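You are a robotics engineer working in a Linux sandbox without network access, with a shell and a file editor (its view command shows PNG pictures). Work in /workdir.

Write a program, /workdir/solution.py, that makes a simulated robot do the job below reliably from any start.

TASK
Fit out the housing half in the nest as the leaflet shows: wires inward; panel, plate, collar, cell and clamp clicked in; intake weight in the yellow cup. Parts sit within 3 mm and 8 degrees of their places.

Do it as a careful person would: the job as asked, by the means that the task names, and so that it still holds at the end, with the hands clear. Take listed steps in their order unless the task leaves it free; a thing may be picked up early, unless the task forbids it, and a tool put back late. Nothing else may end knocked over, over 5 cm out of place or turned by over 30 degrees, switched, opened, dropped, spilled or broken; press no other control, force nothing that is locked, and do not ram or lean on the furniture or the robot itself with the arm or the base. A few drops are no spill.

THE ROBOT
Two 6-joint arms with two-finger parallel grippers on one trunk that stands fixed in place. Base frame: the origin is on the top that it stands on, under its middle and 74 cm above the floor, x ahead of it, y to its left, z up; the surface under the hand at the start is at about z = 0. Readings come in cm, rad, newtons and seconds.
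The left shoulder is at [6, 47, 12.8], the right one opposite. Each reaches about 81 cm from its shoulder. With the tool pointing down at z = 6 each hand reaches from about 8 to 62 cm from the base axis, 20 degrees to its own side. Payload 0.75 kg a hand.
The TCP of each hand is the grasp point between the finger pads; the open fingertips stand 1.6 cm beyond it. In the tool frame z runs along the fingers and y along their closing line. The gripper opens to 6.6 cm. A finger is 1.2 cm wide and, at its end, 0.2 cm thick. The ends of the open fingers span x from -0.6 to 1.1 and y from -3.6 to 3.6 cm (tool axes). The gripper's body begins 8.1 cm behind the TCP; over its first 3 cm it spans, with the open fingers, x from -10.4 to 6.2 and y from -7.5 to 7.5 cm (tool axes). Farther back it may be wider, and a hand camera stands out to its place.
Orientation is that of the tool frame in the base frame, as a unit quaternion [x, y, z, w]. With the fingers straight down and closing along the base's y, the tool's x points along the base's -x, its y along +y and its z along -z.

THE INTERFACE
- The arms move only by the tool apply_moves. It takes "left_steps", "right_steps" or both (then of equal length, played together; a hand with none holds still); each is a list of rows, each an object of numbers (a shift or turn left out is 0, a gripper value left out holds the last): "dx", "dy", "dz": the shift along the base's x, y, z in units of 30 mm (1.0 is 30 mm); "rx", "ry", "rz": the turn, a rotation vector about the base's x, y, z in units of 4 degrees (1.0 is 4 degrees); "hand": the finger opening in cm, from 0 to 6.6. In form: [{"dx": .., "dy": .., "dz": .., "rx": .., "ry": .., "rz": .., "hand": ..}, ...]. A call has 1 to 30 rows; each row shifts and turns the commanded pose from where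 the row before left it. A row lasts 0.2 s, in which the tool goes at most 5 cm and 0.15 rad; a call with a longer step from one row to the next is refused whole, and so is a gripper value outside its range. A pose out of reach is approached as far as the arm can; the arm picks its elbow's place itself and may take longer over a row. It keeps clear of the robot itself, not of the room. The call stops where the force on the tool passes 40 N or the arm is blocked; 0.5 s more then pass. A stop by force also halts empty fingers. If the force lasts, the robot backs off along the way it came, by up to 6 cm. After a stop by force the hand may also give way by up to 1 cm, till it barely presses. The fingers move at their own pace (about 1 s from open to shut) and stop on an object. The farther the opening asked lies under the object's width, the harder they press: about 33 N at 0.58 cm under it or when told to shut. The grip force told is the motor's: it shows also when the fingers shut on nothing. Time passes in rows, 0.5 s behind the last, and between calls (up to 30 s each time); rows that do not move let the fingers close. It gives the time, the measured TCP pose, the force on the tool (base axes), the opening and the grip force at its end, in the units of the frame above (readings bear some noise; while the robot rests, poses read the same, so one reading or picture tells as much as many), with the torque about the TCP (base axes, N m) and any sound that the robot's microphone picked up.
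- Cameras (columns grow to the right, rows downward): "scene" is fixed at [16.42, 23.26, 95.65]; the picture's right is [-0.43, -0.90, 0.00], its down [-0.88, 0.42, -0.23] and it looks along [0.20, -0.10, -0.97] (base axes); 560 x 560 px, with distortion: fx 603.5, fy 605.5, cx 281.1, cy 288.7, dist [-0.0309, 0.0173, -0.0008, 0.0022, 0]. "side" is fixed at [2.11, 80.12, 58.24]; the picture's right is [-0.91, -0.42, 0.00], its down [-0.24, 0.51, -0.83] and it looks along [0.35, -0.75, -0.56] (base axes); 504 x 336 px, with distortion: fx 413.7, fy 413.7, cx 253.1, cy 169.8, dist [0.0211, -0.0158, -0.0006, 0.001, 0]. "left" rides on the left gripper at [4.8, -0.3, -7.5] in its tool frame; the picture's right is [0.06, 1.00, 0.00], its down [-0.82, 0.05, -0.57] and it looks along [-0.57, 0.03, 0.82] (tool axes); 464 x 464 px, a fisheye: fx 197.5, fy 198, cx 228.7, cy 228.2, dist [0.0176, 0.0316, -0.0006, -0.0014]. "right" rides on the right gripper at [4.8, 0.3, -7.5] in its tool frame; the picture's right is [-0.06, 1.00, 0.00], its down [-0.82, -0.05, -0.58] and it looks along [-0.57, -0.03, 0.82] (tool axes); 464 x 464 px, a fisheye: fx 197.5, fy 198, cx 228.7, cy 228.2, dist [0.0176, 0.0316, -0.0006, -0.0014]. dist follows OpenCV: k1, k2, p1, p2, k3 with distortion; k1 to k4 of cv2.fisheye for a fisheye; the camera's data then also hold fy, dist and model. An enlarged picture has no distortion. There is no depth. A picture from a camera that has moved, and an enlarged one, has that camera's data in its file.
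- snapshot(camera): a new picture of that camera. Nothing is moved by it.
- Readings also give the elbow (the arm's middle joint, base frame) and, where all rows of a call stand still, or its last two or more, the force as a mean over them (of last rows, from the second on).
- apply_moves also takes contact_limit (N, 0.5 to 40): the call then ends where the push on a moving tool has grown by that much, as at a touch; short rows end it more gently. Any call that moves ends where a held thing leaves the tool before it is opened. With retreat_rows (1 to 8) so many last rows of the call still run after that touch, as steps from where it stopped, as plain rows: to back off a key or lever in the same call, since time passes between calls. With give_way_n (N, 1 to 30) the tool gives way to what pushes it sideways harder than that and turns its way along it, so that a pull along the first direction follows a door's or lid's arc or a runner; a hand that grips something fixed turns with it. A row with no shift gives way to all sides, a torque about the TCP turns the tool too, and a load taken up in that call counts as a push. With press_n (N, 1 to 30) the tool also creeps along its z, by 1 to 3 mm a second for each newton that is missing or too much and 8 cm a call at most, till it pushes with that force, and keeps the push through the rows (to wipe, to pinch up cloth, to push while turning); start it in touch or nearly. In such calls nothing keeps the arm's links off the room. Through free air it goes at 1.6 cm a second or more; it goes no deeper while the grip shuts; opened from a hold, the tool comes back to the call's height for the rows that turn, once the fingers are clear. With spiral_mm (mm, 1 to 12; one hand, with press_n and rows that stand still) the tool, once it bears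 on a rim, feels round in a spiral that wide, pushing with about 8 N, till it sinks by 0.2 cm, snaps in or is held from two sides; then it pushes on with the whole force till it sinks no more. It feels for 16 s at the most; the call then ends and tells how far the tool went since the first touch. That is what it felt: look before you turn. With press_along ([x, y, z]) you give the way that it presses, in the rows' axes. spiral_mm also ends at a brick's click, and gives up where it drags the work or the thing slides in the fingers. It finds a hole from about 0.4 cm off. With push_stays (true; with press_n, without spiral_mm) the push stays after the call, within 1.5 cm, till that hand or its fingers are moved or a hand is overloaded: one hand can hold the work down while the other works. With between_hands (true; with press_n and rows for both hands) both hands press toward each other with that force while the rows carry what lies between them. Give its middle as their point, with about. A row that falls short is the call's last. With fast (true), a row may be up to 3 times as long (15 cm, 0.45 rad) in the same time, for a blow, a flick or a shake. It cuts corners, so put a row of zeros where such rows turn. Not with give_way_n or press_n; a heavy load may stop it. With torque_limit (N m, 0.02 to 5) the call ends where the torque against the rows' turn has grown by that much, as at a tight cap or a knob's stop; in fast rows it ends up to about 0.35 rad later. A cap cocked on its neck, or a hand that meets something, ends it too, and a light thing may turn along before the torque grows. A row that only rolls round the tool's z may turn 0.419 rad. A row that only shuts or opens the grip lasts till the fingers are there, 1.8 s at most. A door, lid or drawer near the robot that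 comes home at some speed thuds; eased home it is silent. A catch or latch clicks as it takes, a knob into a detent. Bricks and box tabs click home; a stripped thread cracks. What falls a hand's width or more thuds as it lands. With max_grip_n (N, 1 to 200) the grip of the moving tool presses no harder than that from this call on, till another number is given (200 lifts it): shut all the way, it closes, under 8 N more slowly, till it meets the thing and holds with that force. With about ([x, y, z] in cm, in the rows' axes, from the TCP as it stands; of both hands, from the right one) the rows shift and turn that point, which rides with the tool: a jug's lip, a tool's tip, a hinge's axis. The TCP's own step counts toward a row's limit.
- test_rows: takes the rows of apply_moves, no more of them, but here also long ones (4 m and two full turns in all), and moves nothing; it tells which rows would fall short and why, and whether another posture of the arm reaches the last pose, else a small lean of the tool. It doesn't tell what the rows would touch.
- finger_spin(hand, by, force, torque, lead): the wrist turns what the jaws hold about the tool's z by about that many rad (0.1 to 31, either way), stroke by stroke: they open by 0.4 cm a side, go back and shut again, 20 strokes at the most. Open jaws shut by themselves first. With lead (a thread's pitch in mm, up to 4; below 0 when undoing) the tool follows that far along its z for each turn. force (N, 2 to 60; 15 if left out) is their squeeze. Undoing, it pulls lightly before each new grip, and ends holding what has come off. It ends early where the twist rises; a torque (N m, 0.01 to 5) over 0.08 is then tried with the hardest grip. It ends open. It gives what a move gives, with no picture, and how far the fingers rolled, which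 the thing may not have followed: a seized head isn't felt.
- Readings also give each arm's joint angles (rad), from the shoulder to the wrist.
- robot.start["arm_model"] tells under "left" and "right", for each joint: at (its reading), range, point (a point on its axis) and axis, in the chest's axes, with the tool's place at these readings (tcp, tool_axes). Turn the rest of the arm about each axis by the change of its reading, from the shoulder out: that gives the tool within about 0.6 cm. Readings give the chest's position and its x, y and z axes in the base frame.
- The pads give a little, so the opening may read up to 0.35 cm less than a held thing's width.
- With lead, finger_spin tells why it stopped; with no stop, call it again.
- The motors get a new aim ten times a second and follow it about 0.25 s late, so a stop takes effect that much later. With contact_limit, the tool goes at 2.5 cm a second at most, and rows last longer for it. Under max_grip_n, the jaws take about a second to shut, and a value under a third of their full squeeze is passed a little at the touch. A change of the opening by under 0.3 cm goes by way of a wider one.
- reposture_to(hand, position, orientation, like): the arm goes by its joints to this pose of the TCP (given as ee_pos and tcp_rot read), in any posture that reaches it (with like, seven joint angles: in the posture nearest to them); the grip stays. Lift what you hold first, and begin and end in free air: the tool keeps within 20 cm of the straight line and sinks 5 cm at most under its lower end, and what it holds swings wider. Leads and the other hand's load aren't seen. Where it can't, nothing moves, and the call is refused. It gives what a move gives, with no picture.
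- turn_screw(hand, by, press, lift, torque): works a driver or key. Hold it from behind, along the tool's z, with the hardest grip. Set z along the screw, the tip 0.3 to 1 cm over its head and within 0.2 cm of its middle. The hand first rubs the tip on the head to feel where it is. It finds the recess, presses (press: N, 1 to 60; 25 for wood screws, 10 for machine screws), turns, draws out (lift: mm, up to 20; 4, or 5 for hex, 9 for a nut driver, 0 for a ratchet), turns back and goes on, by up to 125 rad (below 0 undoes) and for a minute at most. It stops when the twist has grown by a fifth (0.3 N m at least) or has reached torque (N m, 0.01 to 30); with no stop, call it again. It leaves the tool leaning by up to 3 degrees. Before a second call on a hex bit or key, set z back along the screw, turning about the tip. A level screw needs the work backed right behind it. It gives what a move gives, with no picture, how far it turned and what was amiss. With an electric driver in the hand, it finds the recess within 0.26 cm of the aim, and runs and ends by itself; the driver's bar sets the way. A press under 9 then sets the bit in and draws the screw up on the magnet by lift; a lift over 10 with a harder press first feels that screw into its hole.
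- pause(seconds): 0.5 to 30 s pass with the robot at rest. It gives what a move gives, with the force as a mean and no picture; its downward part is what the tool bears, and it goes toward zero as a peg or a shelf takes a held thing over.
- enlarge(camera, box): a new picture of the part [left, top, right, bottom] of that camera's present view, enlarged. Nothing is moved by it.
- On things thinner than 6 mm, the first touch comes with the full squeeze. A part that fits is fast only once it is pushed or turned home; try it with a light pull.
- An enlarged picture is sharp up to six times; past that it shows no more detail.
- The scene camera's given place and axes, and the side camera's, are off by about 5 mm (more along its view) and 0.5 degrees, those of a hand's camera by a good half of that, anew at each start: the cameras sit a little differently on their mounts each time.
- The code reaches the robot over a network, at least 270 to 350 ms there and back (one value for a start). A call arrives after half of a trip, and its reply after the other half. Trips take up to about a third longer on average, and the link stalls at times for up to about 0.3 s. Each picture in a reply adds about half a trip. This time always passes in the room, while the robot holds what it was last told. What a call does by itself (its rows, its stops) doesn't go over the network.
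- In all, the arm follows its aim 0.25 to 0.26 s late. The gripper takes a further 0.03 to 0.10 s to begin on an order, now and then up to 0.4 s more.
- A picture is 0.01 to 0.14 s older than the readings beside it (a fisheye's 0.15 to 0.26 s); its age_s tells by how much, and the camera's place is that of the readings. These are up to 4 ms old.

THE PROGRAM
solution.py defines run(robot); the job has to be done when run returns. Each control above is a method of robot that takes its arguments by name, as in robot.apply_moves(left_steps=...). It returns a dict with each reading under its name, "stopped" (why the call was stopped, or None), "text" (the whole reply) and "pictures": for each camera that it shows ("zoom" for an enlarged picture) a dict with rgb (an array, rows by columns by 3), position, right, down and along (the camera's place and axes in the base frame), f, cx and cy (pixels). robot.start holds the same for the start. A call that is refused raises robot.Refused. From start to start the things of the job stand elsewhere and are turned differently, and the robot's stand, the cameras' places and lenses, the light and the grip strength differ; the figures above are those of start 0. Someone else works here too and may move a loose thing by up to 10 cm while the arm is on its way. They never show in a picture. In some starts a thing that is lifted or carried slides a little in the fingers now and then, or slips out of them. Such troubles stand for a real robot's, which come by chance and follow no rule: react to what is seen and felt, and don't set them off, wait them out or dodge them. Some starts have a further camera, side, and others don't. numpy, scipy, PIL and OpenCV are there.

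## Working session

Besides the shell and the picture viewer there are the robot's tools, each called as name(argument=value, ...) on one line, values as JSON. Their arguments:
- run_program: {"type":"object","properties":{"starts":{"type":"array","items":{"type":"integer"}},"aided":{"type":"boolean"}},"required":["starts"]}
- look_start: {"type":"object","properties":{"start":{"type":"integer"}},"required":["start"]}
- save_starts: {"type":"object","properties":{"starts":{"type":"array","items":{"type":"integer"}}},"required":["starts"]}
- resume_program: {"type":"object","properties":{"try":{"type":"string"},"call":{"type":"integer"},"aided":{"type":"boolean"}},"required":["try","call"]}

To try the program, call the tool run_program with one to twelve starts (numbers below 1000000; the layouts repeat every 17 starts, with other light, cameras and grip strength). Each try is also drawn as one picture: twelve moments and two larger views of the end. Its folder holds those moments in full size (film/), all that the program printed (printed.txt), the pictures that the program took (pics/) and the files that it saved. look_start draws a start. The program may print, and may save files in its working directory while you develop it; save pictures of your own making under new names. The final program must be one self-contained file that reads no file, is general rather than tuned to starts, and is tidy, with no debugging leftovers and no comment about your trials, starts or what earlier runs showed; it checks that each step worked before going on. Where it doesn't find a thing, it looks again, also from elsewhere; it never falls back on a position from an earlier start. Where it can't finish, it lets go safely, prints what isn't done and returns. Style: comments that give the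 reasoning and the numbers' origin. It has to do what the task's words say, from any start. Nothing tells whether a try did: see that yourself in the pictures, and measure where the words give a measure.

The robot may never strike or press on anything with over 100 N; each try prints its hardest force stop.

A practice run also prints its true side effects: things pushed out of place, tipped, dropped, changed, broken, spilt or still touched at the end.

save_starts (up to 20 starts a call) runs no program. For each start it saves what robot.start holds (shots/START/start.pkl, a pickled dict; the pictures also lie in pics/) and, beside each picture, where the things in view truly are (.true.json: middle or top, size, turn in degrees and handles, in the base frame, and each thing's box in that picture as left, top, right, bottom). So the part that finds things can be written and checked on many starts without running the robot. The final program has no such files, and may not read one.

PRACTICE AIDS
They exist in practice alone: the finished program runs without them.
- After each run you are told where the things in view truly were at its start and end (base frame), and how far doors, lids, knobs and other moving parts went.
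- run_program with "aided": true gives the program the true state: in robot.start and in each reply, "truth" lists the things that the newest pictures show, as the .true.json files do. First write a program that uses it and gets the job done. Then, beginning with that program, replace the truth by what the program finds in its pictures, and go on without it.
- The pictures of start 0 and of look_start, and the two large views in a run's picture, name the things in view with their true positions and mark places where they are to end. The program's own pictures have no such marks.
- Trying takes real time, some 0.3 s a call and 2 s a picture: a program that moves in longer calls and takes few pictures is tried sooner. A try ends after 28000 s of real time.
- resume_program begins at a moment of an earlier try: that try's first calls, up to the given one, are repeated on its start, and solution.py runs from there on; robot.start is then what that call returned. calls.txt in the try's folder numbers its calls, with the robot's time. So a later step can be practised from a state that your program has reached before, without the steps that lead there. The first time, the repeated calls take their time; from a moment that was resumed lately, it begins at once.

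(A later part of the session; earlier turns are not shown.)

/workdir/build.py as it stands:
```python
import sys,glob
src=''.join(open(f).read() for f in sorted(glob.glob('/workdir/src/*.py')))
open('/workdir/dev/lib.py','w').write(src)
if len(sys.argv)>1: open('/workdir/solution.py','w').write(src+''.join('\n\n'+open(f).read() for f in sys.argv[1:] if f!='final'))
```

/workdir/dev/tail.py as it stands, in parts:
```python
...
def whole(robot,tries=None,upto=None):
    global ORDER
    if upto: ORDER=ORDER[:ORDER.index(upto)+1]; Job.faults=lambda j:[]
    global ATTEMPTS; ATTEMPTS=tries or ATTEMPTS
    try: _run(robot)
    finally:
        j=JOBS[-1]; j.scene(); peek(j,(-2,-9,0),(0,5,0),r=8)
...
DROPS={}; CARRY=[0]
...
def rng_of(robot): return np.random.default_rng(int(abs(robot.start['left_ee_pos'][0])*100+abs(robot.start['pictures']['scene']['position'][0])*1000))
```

```bash
cd /workdir && cat src/d_arm.py src/a_geom.py dev/tail.py
```

```text
# ---------------------------------------------------------------- moving
class Trouble(Exception):
    """A step did not work out."""


JOINTS = [0, 1, 3, 4, 5, 6]  # the readings list seven angles; the third is a dummy
# Half the dead band that friction gives each joint (rad), from slow sweeps to and fro. A wobble of
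# this size that dies away leaves every joint in the middle of its band, where it no longer creeps.
PLAY = np.array([4, 16, -18, 6, 9, 4]) * 1e-3
# How stiff each joint is (N m / rad), from the lag of the joints against the force while pressing.
STIFFNESS = np.array([150, 265, 230, 20, 37, 10])


class Arm:
    """One arm. Its readings are some degrees off, so it keeps an estimate of that error (an offset for
    each joint and one for the tool) that every look improves; all poses here are in the nest's frame."""

    def __init__(self, robot, side):
        self.robot, self.side = robot, side
        self.model = robot.start['arm_model'][side]
        self.chest_axes = np.transpose(robot.start['chest axes'])
        self.note(robot.start)
        self.aim = self.read.copy()
        # How far the tool rests from its command, and the variance of that in units of one landing's scatter.
        self.sag, self.sag_doubt = np.zeros(6), 9.
        self.told_mount = inv(self.read) @ View(robot.start['pictures'][side]).told
        self.mount = self.told_mount
        self.base = np.eye(4)
        self.error = np.zeros(12)
        self.doubt = np.diag(np.r_[np.radians([1, 1.5, 1.5, 3, 3, 3]), .6, .6, .6, np.radians([1, 1, 1])] ** 2)
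        self.held = self.width = None       # the name of the thing in the hand, and its width between the pads
        self.gripped = self.in_hand = None  # its pose in the tool's frame: as taken, and as last seen
        self.goal = None                    # where it is to be set down, if not in its place
        self.snapped = False                # whether a snap was heard since it was taken

    def note(self, reply):
        own = {key[len(self.side) + 1:]: value for key, value in reply.items() if key.startswith(self.side)}
        self.read = frame(Rotation.from_quat(own['tcp_rot']).as_matrix(), own['ee_pos'])
        self.angles = np.array(own['joint angles'])[JOINTS]
        self.gap, self.force = own['finger_gap'], np.array(own['ft_force'])

    def forward(self, angles):
        """The tool's pose (up to a fixed shift) and its Jacobian at these joint angles."""
        pose, axes = frame(self.chest_axes), []
        for joint, angle in zip(JOINTS, angles):
            axis, point = unit(self.model['axis'][joint]), np.array(self.model['point'][joint])
            axes.append((pose[:3, :3] @ axis, put(pose, point)))
            pose = pose @ shift(*point) @ twist(np.r_[0, 0, 0, axis * (angle - self.model['at'][joint])]) @ shift(*-point)
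        tool = pose @ frame(np.transpose(self.model['tool_axes']), self.model['tcp'])
        return tool, np.array([np.r_[np.cross(axis, tool[:3, 3] - point), axis] for axis, point in axes]).T

    def effect(self, angles):
        """How the twelve errors move the tool."""
        return np.hstack([self.forward(angles)[1], np.eye(6)])

    @property
    def pose(self):
        return self.base @ stepped(self.read, self.effect(self.angles) @ self.error)

    def is_at(self, pose, within):
        step = step_between(self.pose @ TIP, pose @ TIP)
        return np.linalg.norm(step * [1, 1, .5, 3, 3, 3]) < within

    def grips(self):
        """The pads give, so the opening may read up to 0.35 cm under the thing's width."""
        return max(self.width - .45, .15) < self.gap < self.width + .35

    def hiders(self):
        parts = dict(finger_poses(self.pose, self.gap), palm=self.pose)
        return [(MODELS[name], pose) for name, pose in parts.items()]

    def solve(self, pose):
        """The joint angles and the reading with which the tool is truly at this pose, and how far it falls short."""
        angles, offset = self.angles, step_between(self.forward(self.angles)[0], self.read)
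        for _ in range(40):
            reading = stepped(inv(self.base) @ pose, -self.effect(angles) @ self.error)
            tool, jacobian = self.forward(angles)
            short = step_between(stepped(tool, offset), reading)
            step = np.linalg.solve(jacobian, short)
            angles = angles + step / max(1, np.abs(step).max() / .2)
            if np.abs(step).max() < 1e-4:
                break
        return (angles + np.pi) % (2 * np.pi) - np.pi, reading, np.linalg.norm(short)

    def reaches(self, pose):
        """With a tenth of a radian to spare in each joint; twice that in the elbow, which goes soft when straight.
        The wrist, 20 cm behind the tool, gets no farther than 61 cm from the shoulder."""
        shoulder = self.robot.start['chest position'] + self.chest_axes @ self.model['point'][1]
        if np.linalg.norm(put(inv(self.base) @ pose, [0, 0, -20]) - shoulder) > 62:
            return False
        angles, _, short = self.solve(pose)
        low, high = np.array(self.model['range'])[JOINTS].T
        return short < .1 and ((angles > low + [.1, .1, .2, .1, .1, .1]) & (angles < high - .1)).all()

    def aim_for(self, pose):
        """The command that brings the tool truly to this pose, and the arm's Jacobian there."""
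        angles, reading, _ = self.solve(pose)
        return stepped(reading, self.sag), self.forward(angles)[1]

    def learn(self, pose, spread):
        """A Kalman step: the tool was seen at this pose, with this covariance (base axes, prior included)."""
        effect = self.effect(self.angles)
        prior = effect @ self.doubt @ effect.T
        gain = self.doubt @ effect.T @ np.linalg.inv(prior)
        self.doubt = self.doubt - gain @ (prior - spread) @ gain.T
        for _ in range(2):
            self.error = self.error + gain @ step_between(inv(self.base) @ self.pose, inv(self.base) @ pose)

    def rows(self, aims, gap):
        steps = [step_between(a, b) for a, b in zip([self.aim] + aims, aims)]
        rows = [dict(zip(('dx', 'dy', 'dz', 'rx', 'ry', 'rz'), [*step[:3] / 3, *np.degrees(step[3:]) / 4])) for step in steps]
        if gap is not None:
            rows[0]['hand'] = float(np.clip(gap, 0, 6.6))
        return rows

    def move(self, *goals, **options):
        """The wrist cannot roll all the way round, so a wide roll goes by a pose that has it half done."""
        legs, start, roll = [], self.pose, self.angles[5]
        for goal in goals:
            end = self.solve(goal)[0][5]
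            if abs(end - roll) > 2:
                half = frame(goal[:3, :3], (start[:3, 3] + goal[:3, 3]) / 2)
                legs.append(half @ turn('z', np.degrees(self.solve(half)[0][5] - (roll + end) / 2)))
            legs.append(goal)
            start, roll = goal, end
        move({self: legs}, **options)

    def press(self, goal, newtons, rows=10):
        """Push straight down toward a pose with about this force. The soft arm would skid outward under it,
        so the command leads by as much as the joints will give."""
        aim, jacobian = self.aim_for(goal)
        step = step_between(self.aim, stepped(aim, jacobian @ (jacobian[2] * -newtons / 100 / STIFFNESS)))
        aims = [stepped(self.aim, step * (row + 1) / rows + play(jacobian) * .6 * (-1) ** (row // 2)) for row in range(rows)]
        ease = [stepped(self.aim, step), stepped(self.aim, step), stepped(aim, step_between(aim, stepped(self.aim, step)) / 2), aim]
        drive({self: aims + ease})

    def fingers(self, gap, **options):
        drive({self: [self.aim] * 2}, gap, **options)

    def picture(self, box=None):
        """A view of the hand's camera; it also tells where the tool was read at that moment."""
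        view = take(self.robot, self.side, box)
        self.read = view.told @ inv(self.told_mount)
        view.pose, view.hiders = self.pose @ self.mount, self.hiders()
        return view


def finger_poses(tool, gap):
    return dict(finger=tool @ shift(y=gap / 2), thumb=tool @ shift(y=-gap / 2))


def play(jacobian):
    """The tool's step that takes every joint to the edge of its dead band. The bands grow with the load,
    that is with how far the arm is stretched out (the shoulder's lever, in cm)."""
    return jacobian @ PLAY * np.clip((abs(jacobian[2, 1]) / 52) ** 1.5, .85, 1.35)


def drive(routes, gap=None, **options):
    """Command one arm or both through their poses, one a row."""
    lead = next(iter(routes))
    for first in range(0, len(routes[lead]), 30):
        steps = {arm.side + '_steps': arm.rows(aims[first:first + 30], gap) for arm, aims in routes.items()}
        reply = lead.robot.apply_moves(**steps, **options)
        cut_short = reply['stopped'] or 'out of reach' in reply['text'] and 'a pose is out of reach'
        for arm, aims in routes.items():
            before = arm.read
            arm.note(reply)
            arm.snapped |= 'snap' in reply['text']
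            arm.aim = stepped(arm.read, arm.sag) if cut_short else aims[:first + 30][-1]
            # The error drifts as the arm moves: about 1 mm and 0.2 degrees in 3 cm.
            cm, degrees = apart(before, arm.read)
            arm.sag_doubt += (cm / 5) ** 2 + (degrees / 15) ** 2 + .03
            arm.doubt[6:, 6:] += spread_of(np.sqrt(.003 + .004 * cm + .001 * degrees), np.sqrt(.03 + .01 * cm + .004 * degrees))
        if cut_short:
            raise Trouble(cut_short)


def move(goals, speed=10, wobble=0., **options):
    """Bring each arm straight from goal to goal at `speed` cm/s; with `wobble`, shake the friction out at the end."""
    routes = {arm: [arm.aim] for arm in goals}
    for leg in zip(*goals.values()):
        aimed = {arm: arm.aim_for(goal) for arm, goal in zip(goals, leg)}
        steps = {arm: step_between(routes[arm][-1], aim) for arm, (aim, _) in aimed.items()}
        # A row may turn 0.15 rad; at the top speed of 15 cm/s, counting 22 cm for a radian keeps it under that.
        rows = int(max(max(np.linalg.norm(step[:3]), 22 * np.linalg.norm(step[3:])) for step in steps.values()) / (.2 * speed)) + 1
        for arm, step in steps.items():
            routes[arm] += [stepped(routes[arm][-1], step * (row + 1) / rows) for row in range(rows)]
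    if wobble:
        for arm, (aim, jacobian) in aimed.items():
            routes[arm] += [stepped(aim, play(jacobian) * wobble * size) for size in np.repeat(np.linspace(1, 0, 9) * (-1) ** np.arange(9), 2)]
    drive({arm: aims[1:] for arm, aims in routes.items()}, **options)
    if wobble:
        for arm in goals:
            gain = arm.sag_doubt / (arm.sag_doubt + 1)
            arm.sag, arm.sag_doubt = arm.sag + gain * (step_between(arm.read, arm.aim) - arm.sag), gain


def settle(goals, within=.15):
    """Let each arm come to rest at its pose in free air, `within` cm sideways and twice that in height.
    A landing scatters by about 0.8 mm, so it may take several. One that stays far off has met something."""
    sags = {arm: arm.sag for arm in goals}
    for landing, wobble in enumerate((1.3, 1.2, 1.1, 1.1, 1.2, 1.1, 1.1, 1.1)):
        if goals:
            move({arm: [goal] for arm, goal in goals.items()}, speed=4, wobble=wobble)
            goals = {arm: goal for arm, goal in goals.items() if not arm.is_at(goal, within)}
        for arm in goals:
            if landing and np.linalg.norm((arm.sag - sags[arm])[:3]) > .7:
                arm.sag = sags[arm]
                raise Trouble(f'the {arm.side} hand has met something')


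def take(robot, camera, box=None):
    if box is None:
        return View(robot.snapshot(camera=camera)['pictures'][camera])
    return View(robot.enlarge(camera=camera, box=box)['pictures']['zoom'])


def box_round(view, point, radius):
    """The square of a view that shows this much (cm) round a point; past six times, enlarging adds nothing."""
    size = np.array(view.rgb.shape[1::-1])
    half = int(np.clip(radius * view.scale(point), size.min() / 12, size.min() / 3))
    middle = np.clip(view.project(point), half, size - half).astype(int)
    return [int(v) for v in (*middle - half, *middle + half)]


# A point on the fingertips' ends, which span x from 0.1 to 1.1 in the tool's frame.
TIP = shift(.3, 0, 1.6)


def hand(x, y, z, yaw=0, lean=0):
    """The tool's pose with the fingertips at this point, pointing down. With no yaw they close along y and the
    camera is on the -x side; `lean` tips them toward the camera, which then looks more steeply down."""
    return shift(x, y, z) @ turn('z', yaw) @ turn('y', lean) @ DOWN @ inv(TIP)


def room(heights, tool, gap):
    """The least height of the gripper, its fingers this far open, over a relief."""
    # The body's span is that of the robot's description, with the wrist behind it. Each piece is felt along the
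    # lines between its corners.
    pieces = [put(tool, box(-10.4, 6.2, -7.5, 7.5, -11.1, -8.1)), put(tool, box(-4, 4, -4, 4, -24, -11.1))]
    pieces += [put(pose, body.corners) for name, pose in finger_poses(tool, gap).items() for body in MODELS[name]]
    part = np.linspace(0, .5, 8)[:, None, None, None]
    points = np.vstack([(part * corners + (1 - part) * corners[:, None]).reshape(-1, 3) for corners in pieces])
    return heights_over(heights, points).min()


def slant(tool):
    """Degrees between the fingers and straight down."""
    return np.degrees(np.arccos(np.clip(-tool[2, 2], -1, 1)))
from collections import Counter, namedtuple
from contextlib import suppress
from itertools import chain

import cv2
import numpy as np
from scipy.linalg import block_diag
from scipy.ndimage import gaussian_filter1d
from scipy.spatial import ConvexHull
from scipy.spatial.transform import Rotation


def unit(v):
    v = np.asarray(v, float)
    return v / (np.linalg.norm(v, axis=-1, keepdims=True) + 1e-12)


def frame(rotation=np.eye(3), place=(0, 0, 0)):
    pose = np.eye(4)
    pose[:3, :3], pose[:3, 3] = rotation, place
    return pose


def shift(x=0, y=0, z=0):
    return frame(place=(x, y, z))


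def turn(axis, degrees):
    return frame(Rotation.from_euler(axis, degrees, degrees=True).as_matrix())


def inv(pose):
    return frame(pose[:3, :3].T, -pose[:3, :3].T @ pose[:3, 3])


def put(pose, points):
    return np.asarray(points, float) @ pose[:3, :3].T + pose[:3, 3]


def twist(v):
    return frame(Rotation.from_rotvec(v[3:]).as_matrix(), v[:3])


def untwist(pose):
    return np.r_[pose[:3, 3], Rotation.from_matrix(pose[:3, :3]).as_rotvec()]


def step_between(a, b):
    """Shift and turn (about a's own origin, in the outer axes) that bring pose a to pose b."""
    return np.r_[b[:3, 3] - a[:3, 3], Rotation.from_matrix(b[:3, :3] @ a[:3, :3].T).as_rotvec()]


def stepped(pose, step):
    return frame(Rotation.from_rotvec(step[3:]).as_matrix() @ pose[:3, :3], pose[:3, 3] + step[:3])


def apart(a, b):
    """Distance (cm) and angle (degrees) between two poses."""
    step = step_between(a, b)
    return np.linalg.norm(step[:3]), np.degrees(np.linalg.norm(step[3:]))


def heading(pose):
    return np.degrees(np.arctan2(pose[1, 0], pose[0, 0]))


UP, DOWN = np.array([0, 0, 1]), turn('y', 180)
# ---- dev harness: records replies, logs fits
import pickle, copy, time, sys, os
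np.set_printoptions(precision=2,suppress=True,linewidth=200)
def show(T): return np.r_[T[:3,3],Rotation.from_matrix(T[:3,:3]).as_euler('xyz',degrees=True)].round(2)
LOG=[]; FITS=[]; N=[0]
def say(*a):
    LOG.append(f'{N[0]:3d} '+' '.join(str(x) for x in a))
def strip(r):
    r=dict(r); r['pictures']={k:{kk:vv for kk,vv in p.items() if kk!='rgb'} for k,p in (r.get('pictures') or {}).items()}; return r
class Rec:
    def __init__(s,robot): s.r=robot; s.start=robot.start; s.Refused=robot.Refused; s.calls=[('start',{},strip(robot.start))]
    def __getattr__(s,name):
        def call(**kw):
            N[0]+=1
            try: r=getattr(s.r,name)(**kw)
            except s.Refused as e: say('REFUSED',e); s.calls.append((name,kw,str(e))); raise
            s.calls.append((name,kw,strip(r)))
            if name not in('snapshot','enlarge'):
                extra=[l for l in r['text'].split('\n') if l.strip() and not l.startswith(('t:','left_','right_','chest','left joints allow','right joints allow'))]
                if extra or r['stopped']: say('TEXT',r['stopped'],' | '.join(extra)[:300])
            return r
        return call
_fit=fit
def fit(views,poses,freedoms,reaches,moves=None):
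    m=_fit(views,poses,freedoms,reaches,moves)
    FITS.append((N[0],','.join(list(f.names)[0] for f in freedoms),[copy.copy(v) for v in views],dict(m.poses)) if 'REPLAY' in globals() else 0)
    back=inv(m.poses['nest']) if len(poses)>1 and 'nest' in poses else np.eye(4); out=[]
    for f,v in zip(freedoms,m.moves):
        n='nest' if 'nest' in f.names else list(f.names)[0]
        out.append(f"{n} {m.shares[n]:.2f}/{m.counts[n]} "+str(np.r_[v[:3],np.degrees(v[3:])].round(2) if n in('nest','finger') else show(back@m.poses[n])))
    say('fit',len(FITS)-1,f'v{len(views)}',' | '.join(out))
    return m
_settle=settle
def settle(goals,*a,**k):
    n=N[0]; _settle(goals,*a,**k); say('settle',N[0]-n,*[step_between(g,s.pose)[:3] for s,g in goals.items()])
_fingers=Arm.fingers
def fingers(s,gap,**k):
    _fingers(s,gap,**k); say('fingers',s.side,round(gap,2),'->',s.gap,'tip',show(s.pose@TIP@DOWN))
Arm.fingers=fingers
_run=run
_print=print
def print(*a): say('PRINT',*a); 'REPLAY' in globals() or _print(*a)
def run(robot):
    rec=Rec(robot) if 'REPLAY' not in globals() else robot
    try: main(rec)
    except Exception:
        import traceback; say(traceback.format_exc()); _print(traceback.format_exc()[-300:])
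    finally:
        if 'REPLAY' not in globals():
            pickle.dump(rec.calls,open('calls.pkl','wb')); open('log.txt','w').write('\n'.join(LOG)+'\n')

def peek(j,*points,r=5):
    for p in points: j.scene(np.array(p,float),r)

_press=Arm.press
def press(s,goal,newtons,*a,**k):
    r=_press(s,goal,newtons,*a,**k); say('press',newtons,s.snapped,'off',step_between(goal,s.pose)[:3],'F',s.force); return r
Arm.press=press
def watch(j,P=None,r=7):
    if P is None:
        j.right.move(hand(-2,-32,22,yaw=85,lean=-20),hand(0,-21,12,yaw=85,lean=-25),speed=15,wobble=1); j.rv=j.right.picture(); j.rv.pose=j.right.pose@j.right.mount; return
    j.right.picture(box_round(j.rv,np.array(P,float),r))

JOBS=[]
_init=Job.__init__
def init(s,r): _init(s,r); JOBS.append(s)
Job.__init__=init

def save_state(j,k):
    if 'REPLAY' in globals(): return
    def clean(d): return {a:b for a,b in d.items() if a not in('robot','left','right','arms','wide','rv','near')}
    wide=copy.copy(j.wide); wide.channels={}; wide.hiders=[]
    pickle.dump((k,N[0],clean(j.__dict__),[clean(a.__dict__) for a in j.arms],wide.__dict__),open(f'state_{N[0]}.pkl','wb'))
def load_state(robot,path):
    k,n,d,arms,wide=pickle.load(open(path,'rb')); N[0]=n
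    j=Job.__new__(Job); j.__dict__.update(d); j.robot=robot; j.arms=[]
    for a in arms:
        arm=Arm.__new__(Arm); arm.__dict__.update(a); arm.robot=robot; j.arms.append(arm)
    j.left,j.right=j.arms=tuple(j.arms); j.wide=View.__new__(View); j.wide.__dict__.update(wide)
    if 'REPLAY' not in globals(): open('first','w').write(str(n))
    return j,k
_attempt=attempt
def attempt(j,step):
    say('STEP',step.__name__); ok=_attempt(j,step)
    if ok and step.__name__ not in('seat_housing','finish'): save_state(j,step.__name__)
    return ok
_faults=Job.faults
def faults(j):
    r=_faults(j); print('faults',r); return r
Job.faults=faults
def whole(robot,tries=None,upto=None):
    global ORDER
    if upto: ORDER=ORDER[:ORDER.index(upto)+1]; Job.faults=lambda j:[]
    global ATTEMPTS; ATTEMPTS=tries or ATTEMPTS
    try: _run(robot)
    finally:
        j=JOBS[-1]; j.scene(); peek(j,(-2,-9,0),(0,5,0),r=8)
def rest(j,names):
    try:
        for n in names:
            if not all(attempt(j,s) for s in STEPS[n]): break
        else: j.faults()
    finally:
        attempt(j,Job.finish); j.scene(); peek(j,(-2,-9,0),(0,5,0),r=8)

# induced slips: DROPS[name] = list of path lengths (cm) into a carry
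DROPS={}; CARRY=[0]
_carry=Hands.carry
def carry(j,arms,*a):
    CARRY[0]=all(x.goal is None for x in arms)
    try: _carry(j,arms,*a)
    finally: CARRY[0]=0
Hands.carry=carry
_drive=drive
def drive(routes,gap=None,**o):
    for arm,aims in routes.items():
        if CARRY[0] and DROPS.get(arm.held):
            run=np.cumsum([np.linalg.norm((b-a)[:3,3]) for a,b in zip([arm.aim]+aims,aims)])
            k=np.searchsorted(run,DROPS[arm.held][0])
            if k<len(aims)-18*(len(aims)>20):
                DROPS[arm.held].pop(0); name=arm.held
                _drive({a:r[:k+1] for a,r in routes.items()},gap,**o); at=arm.pose@arm.in_hand
                _drive({arm:[arm.aim]*2},arm.gap+.5); r=arm.robot.pause(seconds=.5)
                t=[t for t in r.get('truth') or [] if name in t['name'].split()[-2:]]
                print('DROP',name,'from',show(at)[:3].round(1),*[f"to {(np.array(x['centre'])-[35.5,10,3]).round(1)} {x['yaw']+90:.0f} t{x['tilt']}" for x in t[:1]])
                raise Trouble('induced')
            DROPS[arm.held][0]-=run[-1]
    _drive(routes,gap,**o)
_plan=Hands.plan
def plan(j,name,goals):
    say('plan',name,show(j.poses[name])); pickle.dump((name,j.poses,j.inside,goals),open(f'plan_{N[0]}.pkl','wb')) if 'REPLAY' not in globals() else 0
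    arm,hold,goal=_plan(j,name,goals); a,b=j.poses[name]@hold.grip,goal@hold.grip
    say('plan',arm.side,hold.width,'tip',(hold.grip@TIP)[:3,3].round(1),'slant',round(slant(a)),round(slant(b)),'goal',show(goal).round(0)); return arm,hold,goal
Hands.plan=plan
def rng_of(robot): return np.random.default_rng(int(abs(robot.start['left_ee_pos'][0])*100+abs(robot.start['pictures']['scene']['position'][0])*1000))
```

```bash
cd /workdir && cat > tmp/main.py <<'E'
def main(robot):
    rng=rng_of(robot)
    DROPS['panel']=[rng.uniform(1.5,20)]
    whole(robot,6,upto='panel')
E
python3 build.py dev/tail.py tmp/main.py && cat S PL LL
```

```text
#!/bin/bash
# S run_prefix : short summary of each run
for d in /workdir/runs/$1*; do echo "== $(basename $d) $(tail -1 $d/calls.txt | cut -c1-14)"; grep -E "PRINT|press .* False|REFUSED|Error|TEXT| plan " $d/log.txt | grep -vE "heard: snap|None stops so|induced|TEXT stopped" | sed 's/  */ /g; s/\[ /[/g; s/ \]/]/g; s/PRINT //' | cut -c1-130; n=$(tail -1 $d/calls.txt | cut -d' ' -f1); python3 /workdir/tmp/tr.py $(basename $d) housing,cell,pump,collar,clamp,weight,panel,plate $((n-2)) 9999 | sed 's/ [0-9]*:/ /' | tr '\n' ';'; echo; done
#!/bin/bash
# PL run name from to: recovery log with truth
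d=$(ls -d /workdir/runs/$1 2>/dev/null || ls -d /workdir/runs/$1* | head -1)
awk -v a=${3:-0} -v b=${4:-9999} '$1>=a && $1<=b' $d/log.txt | grep -E "PRINT|plan |fingers|press|v2 .*$2|REFUSED" | sed 's/  */ /g; s/\[ /[/g; s/ \]/]/g; s/PRINT //; s/ | nest \([0-9.]*\)\/.*/ n\1/; s/housing [0-9.]*\/[0-9]* \[[^]]*\] | //; s/\([0-9]\.[0-9]\)[0-9]\([] ]\)/\1\2/g; s/fit [0-9]* v2 //' | cut -c1-120
python3 /workdir/tmp/tr.py $(basename $d) $2 ${3:-0} ${4:-9999} | fold -w 2000 | cut -c1-${5:-900}
#!/bin/bash
# LL run from to : compact log
d=$(ls -d /workdir/runs/$1 2>/dev/null || ls -d /workdir/runs/$1* | head -1)
/workdir/L $2 $d | awk -v n=${3:-9999} '$1<=n' | grep -v " v1 housing" | sed 's/ | nest \([0-9.]*\)\/.*/ n\1/; s/housing \([0-9.]*\)\/[0-9]* \[\([-0-9.]* [-0-9.]*\) [-0-9.]* [-0-9.]* [-0-9.]* \([-0-9.]*\)\] |/h\1[\2 \3]/; s/; the commanded pose.*//' | cut -c1-140
```

run_program(starts=[1,3,4,6,8,9,10,11], aided=true)

```text
start 1: the program ran to its end; ended at 608 s after 205 calls; force stops 0; side effects: none; picture: runs/033_start1/film.png
truly, at the start (base frame, cm): bare housing half middle [28.1, 35.5, 0.8], turned -84.0 degrees; leaded pump middle [46.7, 9.7, 3.0], turned -90.0 degrees; piped intake weight middle [40.7, -3.6, 1.7], turned 90.0 degrees; leaded switch panel middle [46.7, 19.4, 3.0], turned -90.0 degrees; leaded lamp plate middle [46.7, 0.5, 3.0], turned -90.0 degrees; leaded battery cell middle [41.7, 13.8, 2.5], turned -180.0 degrees; piped bottle collar middle [44.3, 4.2, 3.0], turned -90.0 degrees; pump clamp middle [26.8, 30.6, 1.3], turned -67.0 degrees; crank case middle [35.5, -13.5, 3.6], turned -90.0 degrees; large motor middle [44.0, -13.5, 3.2], turned -90.0 degrees; short intake tube middle [41.2, 1.4, 2.0];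 diaphragm holder middle [27.0, -16.5, 0.7], turned -90.0 degrees; wobble plate middle [37.0, -21.5, 0.9], turned -90.0 degrees; short feed tube middle [46.9, 5.0, 3.3]; brass cam middle [45.0, -21.5, 0.6], turned -90.0 degrees; black cell wire middle [43.6, 11.7, 1.7]
truly, at the end (base frame, cm): bare housing half middle [29.5, 10.1, 2.0], turned -90.0 degrees; leaded pump middle [35.4, 9.8, 3.0], turned -90.0 degrees; piped intake weight middle [29.6, -3.6, 1.7], turned 92.0 degrees; leaded switch panel middle [35.4, 19.5, 3.0], turned -89.0 degrees; leaded lamp plate middle [46.8, 0.5, 3.0], turned -87.0 degrees; leaded battery cell middle [25.5, 18.3, 2.6], turned -89.0 degrees; piped bottle collar middle [33.0, 4.3, 3.0], turned -90.0 degrees; pump clamp middle [35.4, 11.4, 3.4], turned -90.0 degrees; diaphragm holder middle [27.0, -16.5, 0.7], turned -90.0 degrees; wobble plate middle [37.0, -21.5, 0.9], turned -90.0 degrees; crank case middle [35.5, -13.5, 3.6], turned -90.0 degrees; brass cam middle [45.0, -21.5, 0.6], turned -90.0 degrees; large motor middle [44.0, -13.5, 3.2], turned -90.0 degrees; short intake tube middle [30.0, 1.5, 2.0]
DROP panel from [9.9 9.3 4.3] to [10.7  9.9  0.8] -8 t5
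seat_panel induced
Done.

start 3: the program ran to its end; ended at 924 s after 274 calls; force stops 0; side effects: none; picture: runs/033_start3/film.png
truly, at the start (base frame, cm): bare housing half middle [35.5, 35.7, 0.8], turned -95.0 degrees; leaded pump middle [46.7, 9.7, 3.0], turned -90.0 degrees; piped intake weight middle [40.7, -3.6, 1.7], turned 90.0 degrees; leaded switch panel middle [46.7, 19.4, 3.0], turned -90.0 degrees; leaded lamp plate middle [46.7, 0.5, 3.0], turned -90.0 degrees; leaded battery cell middle [41.7, 13.8, 2.5], turned -180.0 degrees; piped bottle collar middle [44.3, 4.2, 3.0], turned -90.0 degrees; pump clamp middle [14.9, 25.1, 1.3], turned -107.0 degrees; crank case middle [35.5, -13.5, 3.6], turned -90.0 degrees; short intake tube middle [41.2, 1.4, 2.0]; red cell wire middle [43.4, 12.2, 1.7]; diaphragm holder middle [27.0, -16.5, 0.7], turned -90.0 degrees; black motor wire middle [48.7, 16.5, 2.2]; black cell wire middle [43.6, 11.7, 1.7]; red motor wire middle [49.8, 16.5, 2.0]; large motor middle [44.0, -13.5, 3.2], turned -90.0 degrees
truly, at the end (base frame, cm): bare housing half middle [29.5, 10.1, 2.0], turned -90.0 degrees; leaded pump middle [35.5, 9.9, 3.0], turned -90.0 degrees; piped intake weight middle [29.5, -3.7, 1.7], turned 90.0 degrees; leaded switch panel middle [35.4, 19.4, 3.0], turned -89.0 degrees; leaded lamp plate middle [46.8, 0.5, 3.0], turned -87.0 degrees; leaded battery cell middle [25.5, 18.3, 2.5], turned -89.0 degrees; piped bottle collar middle [33.0, 4.3, 3.0], turned -88.0 degrees; pump clamp middle [35.4, 11.4, 3.4], turned -89.0 degrees; diaphragm holder middle [27.0, -16.5, 0.7], turned -90.0 degrees; wobble plate middle [37.0, -21.5, 0.9], turned -90.0 degrees;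 crank case middle [35.5, -13.5, 3.6], turned -90.0 degrees; brass cam middle [45.0, -21.5, 0.6], turned -90.0 degrees; large motor middle [44.0, -13.5, 3.2], turned -90.0 degrees; short intake tube middle [30.1, 1.4, 2.0]
DROP panel from [9.8 9.4 4.5] to [11.1  8.4 -0.1] 0 t49
seat_panel induced
Done.

start 4: the program ran to its end; ended at 1280 s after 362 calls; force stops 0; side effects: none; picture: runs/033_start4/film.png
truly, at the start (base frame, cm): bare housing half middle [28.2, 35.2, 0.8], turned -101.0 degrees; leaded pump middle [46.7, 9.7, 3.0], turned -90.0 degrees; piped intake weight middle [40.7, -3.6, 1.7], turned 90.0 degrees; leaded switch panel middle [46.7, 19.4, 3.0], turned -90.0 degrees; leaded lamp plate middle [46.7, 0.5, 3.0], turned -90.0 degrees; leaded battery cell middle [41.7, 13.8, 2.5], turned -180.0 degrees; piped bottle collar middle [44.3, 4.2, 3.0], turned -90.0 degrees; pump clamp middle [13.1, 17.2, 1.3], turned -115.0 degrees; short intake tube middle [41.2, 1.4, 2.0]; crank case middle [35.5, -13.5, 3.6], turned -90.0 degrees; large motor middle [44.0, -13.5, 3.2], turned -90.0 degrees; short feed tube middle [46.9, 5.0, 3.3]; diaphragm holder middle [27.0, -16.5, 0.7], turned -90.0 degrees; wobble plate middle [37.0, -21.5, 0.9], turned -90.0 degrees; black cell wire middle [43.6, 11.7, 1.7]; red cell wire middle [43.4, 12.2, 1.7]
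truly, at the end (base frame, cm): bare housing half middle [29.5, 10.0, 2.0], turned -90.0 degrees; leaded pump middle [35.5, 9.8, 3.0], turned -90.0 degrees; piped intake weight middle [29.6, -3.6, 1.7], turned 91.0 degrees; leaded switch panel middle [35.5, 19.4, 3.3], turned -90.0 degrees; leaded lamp plate middle [46.8, 0.8, 3.0], turned -90.0 degrees; leaded battery cell middle [25.6, 18.3, 2.5], turned -90.0 degrees; piped bottle collar middle [33.1, 4.2, 3.0], turned -89.0 degrees; pump clamp middle [35.5, 11.4, 3.4], turned -89.0 degrees; diaphragm holder middle [27.0, -16.5, 0.7], turned -90.0 degrees; wobble plate middle [37.0, -21.5, 0.9], turned -90.0 degrees; crank case middle [35.5, -13.5, 3.6], turned -90.0 degrees; brass cam middle [45.0, -21.5, 0.6], turned -90.0 degrees; valve plate middle [44.5, -43.5, 0.6], turned -90.0 degrees; large motor middle [44.0, -13.5, 3.2], turned -90.0 degrees; pump head middle [44.5, -52.5, 1.2], turned -90.0 degrees; short intake tube middle [30.1, 1.4, 2.0]
DROP panel from [10.8  9.3  3.7] to [11.5  8.4 -0.1] -1 t50
seat_panel induced
Done.

start 6: the program ran to its end; ended at 1043 s after 288 calls; force stops 0; side effects: none; picture: runs/033_start6/film.png
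truly, at the start (base frame, cm): bare housing half middle [27.6, 32.0, 0.8], turned -61.0 degrees; leaded pump middle [46.7, 9.7, 3.0], turned -90.0 degrees; piped intake weight middle [40.7, -3.6, 1.7], turned 90.0 degrees; leaded switch panel middle [46.7, 19.4, 3.0], turned -90.0 degrees; leaded lamp plate middle [46.7, 0.5, 3.0], turned -90.0 degrees; leaded battery cell middle [41.7, 13.8, 2.5], turned -180.0 degrees; piped bottle collar middle [44.3, 4.2, 3.0], turned -90.0 degrees; pump clamp middle [18.9, 26.5, 1.3], turned -123.0 degrees; short intake tube middle [41.2, 1.4, 2.0]; crank case middle [35.5, -13.5, 3.6], turned -90.0 degrees; large motor middle [44.0, -13.5, 3.2], turned -90.0 degrees; short feed tube middle [46.9, 5.0, 3.3]; diaphragm holder middle [27.0, -16.5, 0.7], turned -90.0 degrees; black cell wire middle [43.6, 11.7, 1.7]; red cell wire middle [43.4, 12.2, 1.7]; wobble plate middle [37.0, -21.5, 0.9], turned -90.0 degrees
truly, at the end (base frame, cm): bare housing half middle [29.6, 10.1, 2.0], turned -91.0 degrees; leaded pump middle [35.6, 9.7, 2.9], turned -92.0 degrees; piped intake weight middle [29.6, -3.6, 1.7], turned 92.0 degrees; leaded switch panel middle [35.8, 19.3, 3.0], turned -91.0 degrees; leaded lamp plate middle [46.4, 1.7, 2.9], turned -90.0 degrees; leaded battery cell middle [25.9, 18.4, 2.5], turned -91.0 degrees; piped bottle collar middle [33.0, 4.2, 3.0], turned -90.0 degrees; pump clamp middle [35.6, 11.2, 3.3], turned -91.0 degrees; diaphragm holder middle [27.0, -16.5, 0.7], turned -90.0 degrees; wobble plate middle [37.0, -21.5, 0.9], turned -90.0 degrees; crank case middle [35.5, -13.5, 3.6], turned -90.0 degrees; brass cam middle [45.0, -21.5, 0.6], turned -90.0 degrees; valve plate middle [44.5,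 -43.5, 0.6], turned -90.0 degrees; large motor middle [44.0, -13.5, 3.2], turned -90.0 degrees; pump head middle [44.5, -52.5, 1.2], turned -90.0 degrees; short intake tube middle [30.0, 1.5, 2.0]
DROP panel from [2.4 9.2 9.1] to [ 4.5 13.9 -2. ] 180 t104
seat_panel induced
Done.

start 8: the program ran to its end; ended at 1568 s after 411 calls; force stops 0; side effects: none; picture: runs/033_start8/film.png
truly, at the start (base frame, cm): bare housing half middle [32.3, 34.7, 0.8], turned -85.0 degrees; leaded pump middle [46.7, 9.7, 3.0], turned -90.0 degrees; piped intake weight middle [40.7, -3.6, 1.7], turned 90.0 degrees; leaded switch panel middle [46.7, 19.4, 3.0], turned -90.0 degrees; leaded lamp plate middle [46.7, 0.5, 3.0], turned -90.0 degrees; leaded battery cell middle [41.7, 13.8, 2.5], turned -180.0 degrees; piped bottle collar middle [44.3, 4.2, 3.0], turned -90.0 degrees; pump clamp middle [13.1, 20.0, 1.3], turned -76.0 degrees; short intake tube middle [41.2, 1.4, 2.0]; short feed tube middle [46.9, 5.0, 3.3]; crank case middle [35.5, -13.5, 3.6], turned -90.0 degrees; large motor middle [44.0, -13.5, 3.2], turned -90.0 degrees; black cell wire middle [43.6, 11.7, 1.7]; red cell wire middle [43.4, 12.2, 1.7]; diaphragm holder middle [27.0, -16.5, 0.7], turned -90.0 degrees; wobble plate middle [37.0, -21.5, 0.9], turned -90.0 degrees
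truly, at the end (base frame, cm): bare housing half middle [29.7, 10.1, 2.0], turned -92.0 degrees; leaded pump middle [35.6, 9.8, 3.0], turned -92.0 degrees; piped intake weight middle [29.5, -3.6, 1.7], turned 90.0 degrees; leaded switch panel middle [46.8, 16.4, 1.4], turned 117.0 degrees; leaded lamp plate middle [46.8, 0.5, 3.0], turned -88.0 degrees; leaded battery cell middle [25.9, 18.5, 2.6], turned -92.0 degrees; piped bottle collar middle [33.0, 4.2, 3.0], turned -90.0 degrees; pump clamp middle [35.6, 11.3, 3.4], turned -92.0 degrees; diaphragm holder middle [27.0, -16.5, 0.7], turned -90.0 degrees; wobble plate middle [37.0, -21.5, 0.9], turned -90.0 degrees; crank case middle [35.5, -13.5, 3.6], turned -90.0 degrees; brass cam middle [45.0, -21.5, 0.6], turned -90.0 degrees; valve plate middle [44.5, -43.5, 0.6], turned -90.0 degrees; large motor middle [44.0, -13.5, 3.2], turned -90.0 degrees; pump head middle [44.5, -52.5, 1.2], turned -90.0 degrees; short intake tube middle [30.0, 1.4, 2.0]
DROP panel from [5.5 9.3 7.6] to [ 6.3 13.1 -1.9] 180 t107
seat_panel induced
seat_panel the fingers missed the panel
seat_panel stopped in row 17 (left hand): the held thing left the tool; the commanded pose is now the measured one
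seat_panel stopped in row 9 (left hand): the held thing left the tool; the commanded pose is now the measured one
seat_panel the fingers missed the panel
seat_panel a pose is out of reach
Not done: panel

start 9: the program ran to its end; ended at 963 s after 291 calls; force stops 0; side effects: none; picture: runs/033_start9/film.png
truly, at the start (base frame, cm): bare housing half middle [37.7, 33.3, 0.8], turned -93.0 degrees; leaded pump middle [46.7, 9.7, 3.0], turned -90.0 degrees; piped intake weight middle [40.7, -3.6, 1.7], turned 90.0 degrees; leaded switch panel middle [46.7, 19.4, 3.0], turned -90.0 degrees; leaded lamp plate middle [46.7, 0.5, 3.0], turned -90.0 degrees; leaded battery cell middle [41.7, 13.8, 2.5], turned -180.0 degrees; piped bottle collar middle [44.3, 4.2, 3.0], turned -90.0 degrees; pump clamp middle [14.8, 17.6, 1.3], turned -59.0 degrees; crank case middle [35.5, -13.5, 3.6], turned -90.0 degrees; large motor middle [44.0, -13.5, 3.2], turned -90.0 degrees; diaphragm holder middle [27.0, -16.5, 0.7], turned -90.0 degrees; wobble plate middle [37.0, -21.5, 0.9], turned -90.0 degrees; short intake tube middle [41.2, 1.4, 2.0]; brass cam middle [45.0, -21.5, 0.6], turned -90.0 degrees; short feed tube middle [46.9, 5.0, 3.3]; black cell wire middle [43.6, 11.7, 1.7]
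truly, at the end (base frame, cm): bare housing half middle [29.6, 10.0, 2.0], turned -89.0 degrees; leaded pump middle [35.5, 9.8, 3.0], turned -90.0 degrees; piped intake weight middle [29.6, -3.7, 1.7], turned 89.0 degrees; leaded switch panel middle [35.4, 19.4, 3.0], turned -89.0 degrees; leaded lamp plate middle [46.8, 0.5, 3.0], turned -87.0 degrees; leaded battery cell middle [25.5, 18.1, 2.5], turned -89.0 degrees; piped bottle collar middle [33.2, 4.2, 3.0], turned -89.0 degrees; pump clamp middle [35.5, 11.4, 3.4], turned -89.0 degrees; diaphragm holder middle [27.0, -16.5, 0.7], turned -90.0 degrees; wobble plate middle [37.0, -21.5, 0.9], turned -90.0 degrees; crank case middle [35.5, -13.5, 3.6], turned -90.0 degrees; brass cam middle [45.0, -21.5, 0.6], turned -90.0 degrees; valve plate middle [44.5, -43.5, 0.6], turned -90.0 degrees; large motor middle [44.0, -13.5, 3.2], turned -90.0 degrees; pump head middle [44.5, -52.5, 1.2], turned -90.0 degrees; short intake tube middle [30.2, 1.4, 2.0]
seat_collar stopped in row 1 (left hand): the held thing left the tool; the commanded pose is now the measured one
DROP panel from [9.8 9.4 4.3] to [ 8.9 12.5 -1.3] -1 t5
seat_panel induced
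Done.

start 10: the program ran to its end; ended at 1822 s after 466 calls; force stops 0; side effects: none; picture: runs/033_start10/film.png
truly, at the start (base frame, cm): bare housing half middle [33.0, 37.4, 0.8], turned -97.0 degrees; leaded pump middle [46.7, 9.7, 3.0], turned -90.0 degrees; piped intake weight middle [40.7, -3.6, 1.7], turned 90.0 degrees; leaded switch panel middle [46.7, 19.4, 3.0], turned -90.0 degrees; leaded lamp plate middle [46.7, 0.5, 3.0], turned -90.0 degrees; leaded battery cell middle [41.7, 13.8, 2.5], turned -180.0 degrees; piped bottle collar middle [44.3, 4.2, 3.0], turned -90.0 degrees; pump clamp middle [26.7, 31.9, 1.3], turned -99.0 degrees; short intake tube middle [41.2, 1.4, 2.0]; crank case middle [35.5, -13.5, 3.6], turned -90.0 degrees; large motor middle [44.0, -13.5, 3.2], turned -90.0 degrees; short feed tube middle [46.9, 5.0, 3.3]; black motor wire middle [48.7, 16.5, 2.2]; red cell wire middle [43.4, 12.2, 1.7]; diaphragm holder middle [27.0, -16.5, 0.7], turned -90.0 degrees; black cell wire middle [43.6, 11.7, 1.7]
truly, at the end (base frame, cm): bare housing half middle [29.5, 9.9, 2.0], turned -90.0 degrees; leaded pump middle [35.5, 9.8, 3.0], turned -90.0 degrees; piped intake weight middle [29.7, -3.8, 1.7], turned 91.0 degrees; leaded switch panel middle [35.4, 19.3, 3.2], turned -90.0 degrees; leaded lamp plate middle [46.8, 0.8, 3.0], turned -90.0 degrees; leaded battery cell middle [25.5, 18.1, 2.5], turned -89.0 degrees; piped bottle collar middle [33.1, 4.1, 3.0], turned -88.0 degrees; pump clamp middle [35.5, 11.2, 3.4], turned -90.0 degrees; diaphragm holder middle [27.0, -16.5, 0.7], turned -90.0 degrees; wobble plate middle [37.0, -21.5, 0.9], turned -90.0 degrees; crank case middle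 [35.5, -13.5, 3.6], turned -90.0 degrees; brass cam middle [45.0, -21.5, 0.6], turned -90.0 degrees; valve plate middle [44.5, -43.5, 0.6], turned -90.0 degrees; large motor middle [44.0, -13.5, 3.2], turned -90.0 degrees; short intake tube middle [30.1, 1.3, 2.0]
DROP panel from [7.3 9.4 6.8] to [ 4.8 14.8 -2.6] -11 t90
seat_panel induced
seat_panel the panel will not lie so that it can be taken
Done.

start 11: the program ran to its end; ended at 646 s after 207 calls; force stops 0; side effects: none; picture: runs/033_start11/film.png
truly, at the start (base frame, cm): bare housing half middle [26.6, 36.6, 0.8], turned -98.0 degrees; leaded pump middle [46.7, 9.7, 3.0], turned -90.0 degrees; piped intake weight middle [40.7, -3.6, 1.7], turned 90.0 degrees; leaded switch panel middle [46.7, 19.4, 3.0], turned -90.0 degrees; leaded lamp plate middle [46.7, 0.5, 3.0], turned -90.0 degrees; leaded battery cell middle [41.7, 13.8, 2.5], turned -180.0 degrees; piped bottle collar middle [44.3, 4.2, 3.0], turned -90.0 degrees; pump clamp middle [20.4, 32.5, 1.3], turned -112.0 degrees; crank case middle [35.5, -13.5, 3.6], turned -90.0 degrees; large motor middle [44.0, -13.5, 3.2], turned -90.0 degrees; short intake tube middle [41.2, 1.4, 2.0]; diaphragm holder middle [27.0, -16.5, 0.7], turned -90.0 degrees; wobble plate middle [37.0, -21.5, 0.9], turned -90.0 degrees; short feed tube middle [46.9, 5.0, 3.3]; brass cam middle [45.0, -21.5, 0.6], turned -90.0 degrees; red cell wire middle [43.4, 12.2, 1.7]
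truly, at the end (base frame, cm): bare housing half middle [29.5, 10.0, 2.0], turned -90.0 degrees; leaded pump middle [35.5, 9.8, 3.0], turned -90.0 degrees; piped intake weight middle [29.5, -3.6, 1.7], turned 90.0 degrees; leaded switch panel middle [35.4, 19.4, 3.0], turned -89.0 degrees; leaded lamp plate middle [46.8, 0.5, 3.0], turned -87.0 degrees; leaded battery cell middle [25.5, 18.2, 2.6], turned -89.0 degrees; piped bottle collar middle [33.1, 4.3, 3.0], turned -90.0 degrees; pump clamp middle [35.5, 11.4, 3.4], turned -89.0 degrees; diaphragm holder middle [27.0, -16.5, 0.7], turned -90.0 degrees; wobble plate middle [37.0, -21.5, 0.9], turned -90.0 degrees; crank case middle [35.5, -13.5, 3.6], turned -90.0 degrees; brass cam middle [45.0, -21.5, 0.6], turned -90.0 degrees; valve plate middle [44.5, -43.5, 0.6], turned -90.0 degrees; large motor middle [44.0, -13.5, 3.2], turned -90.0 degrees; short intake tube middle [30.1, 1.5, 2.0]
DROP panel from [6.2 9.4 7.3] to [ 7.  13.1 -1.3] 15 t6
seat_panel induced
Done.
```

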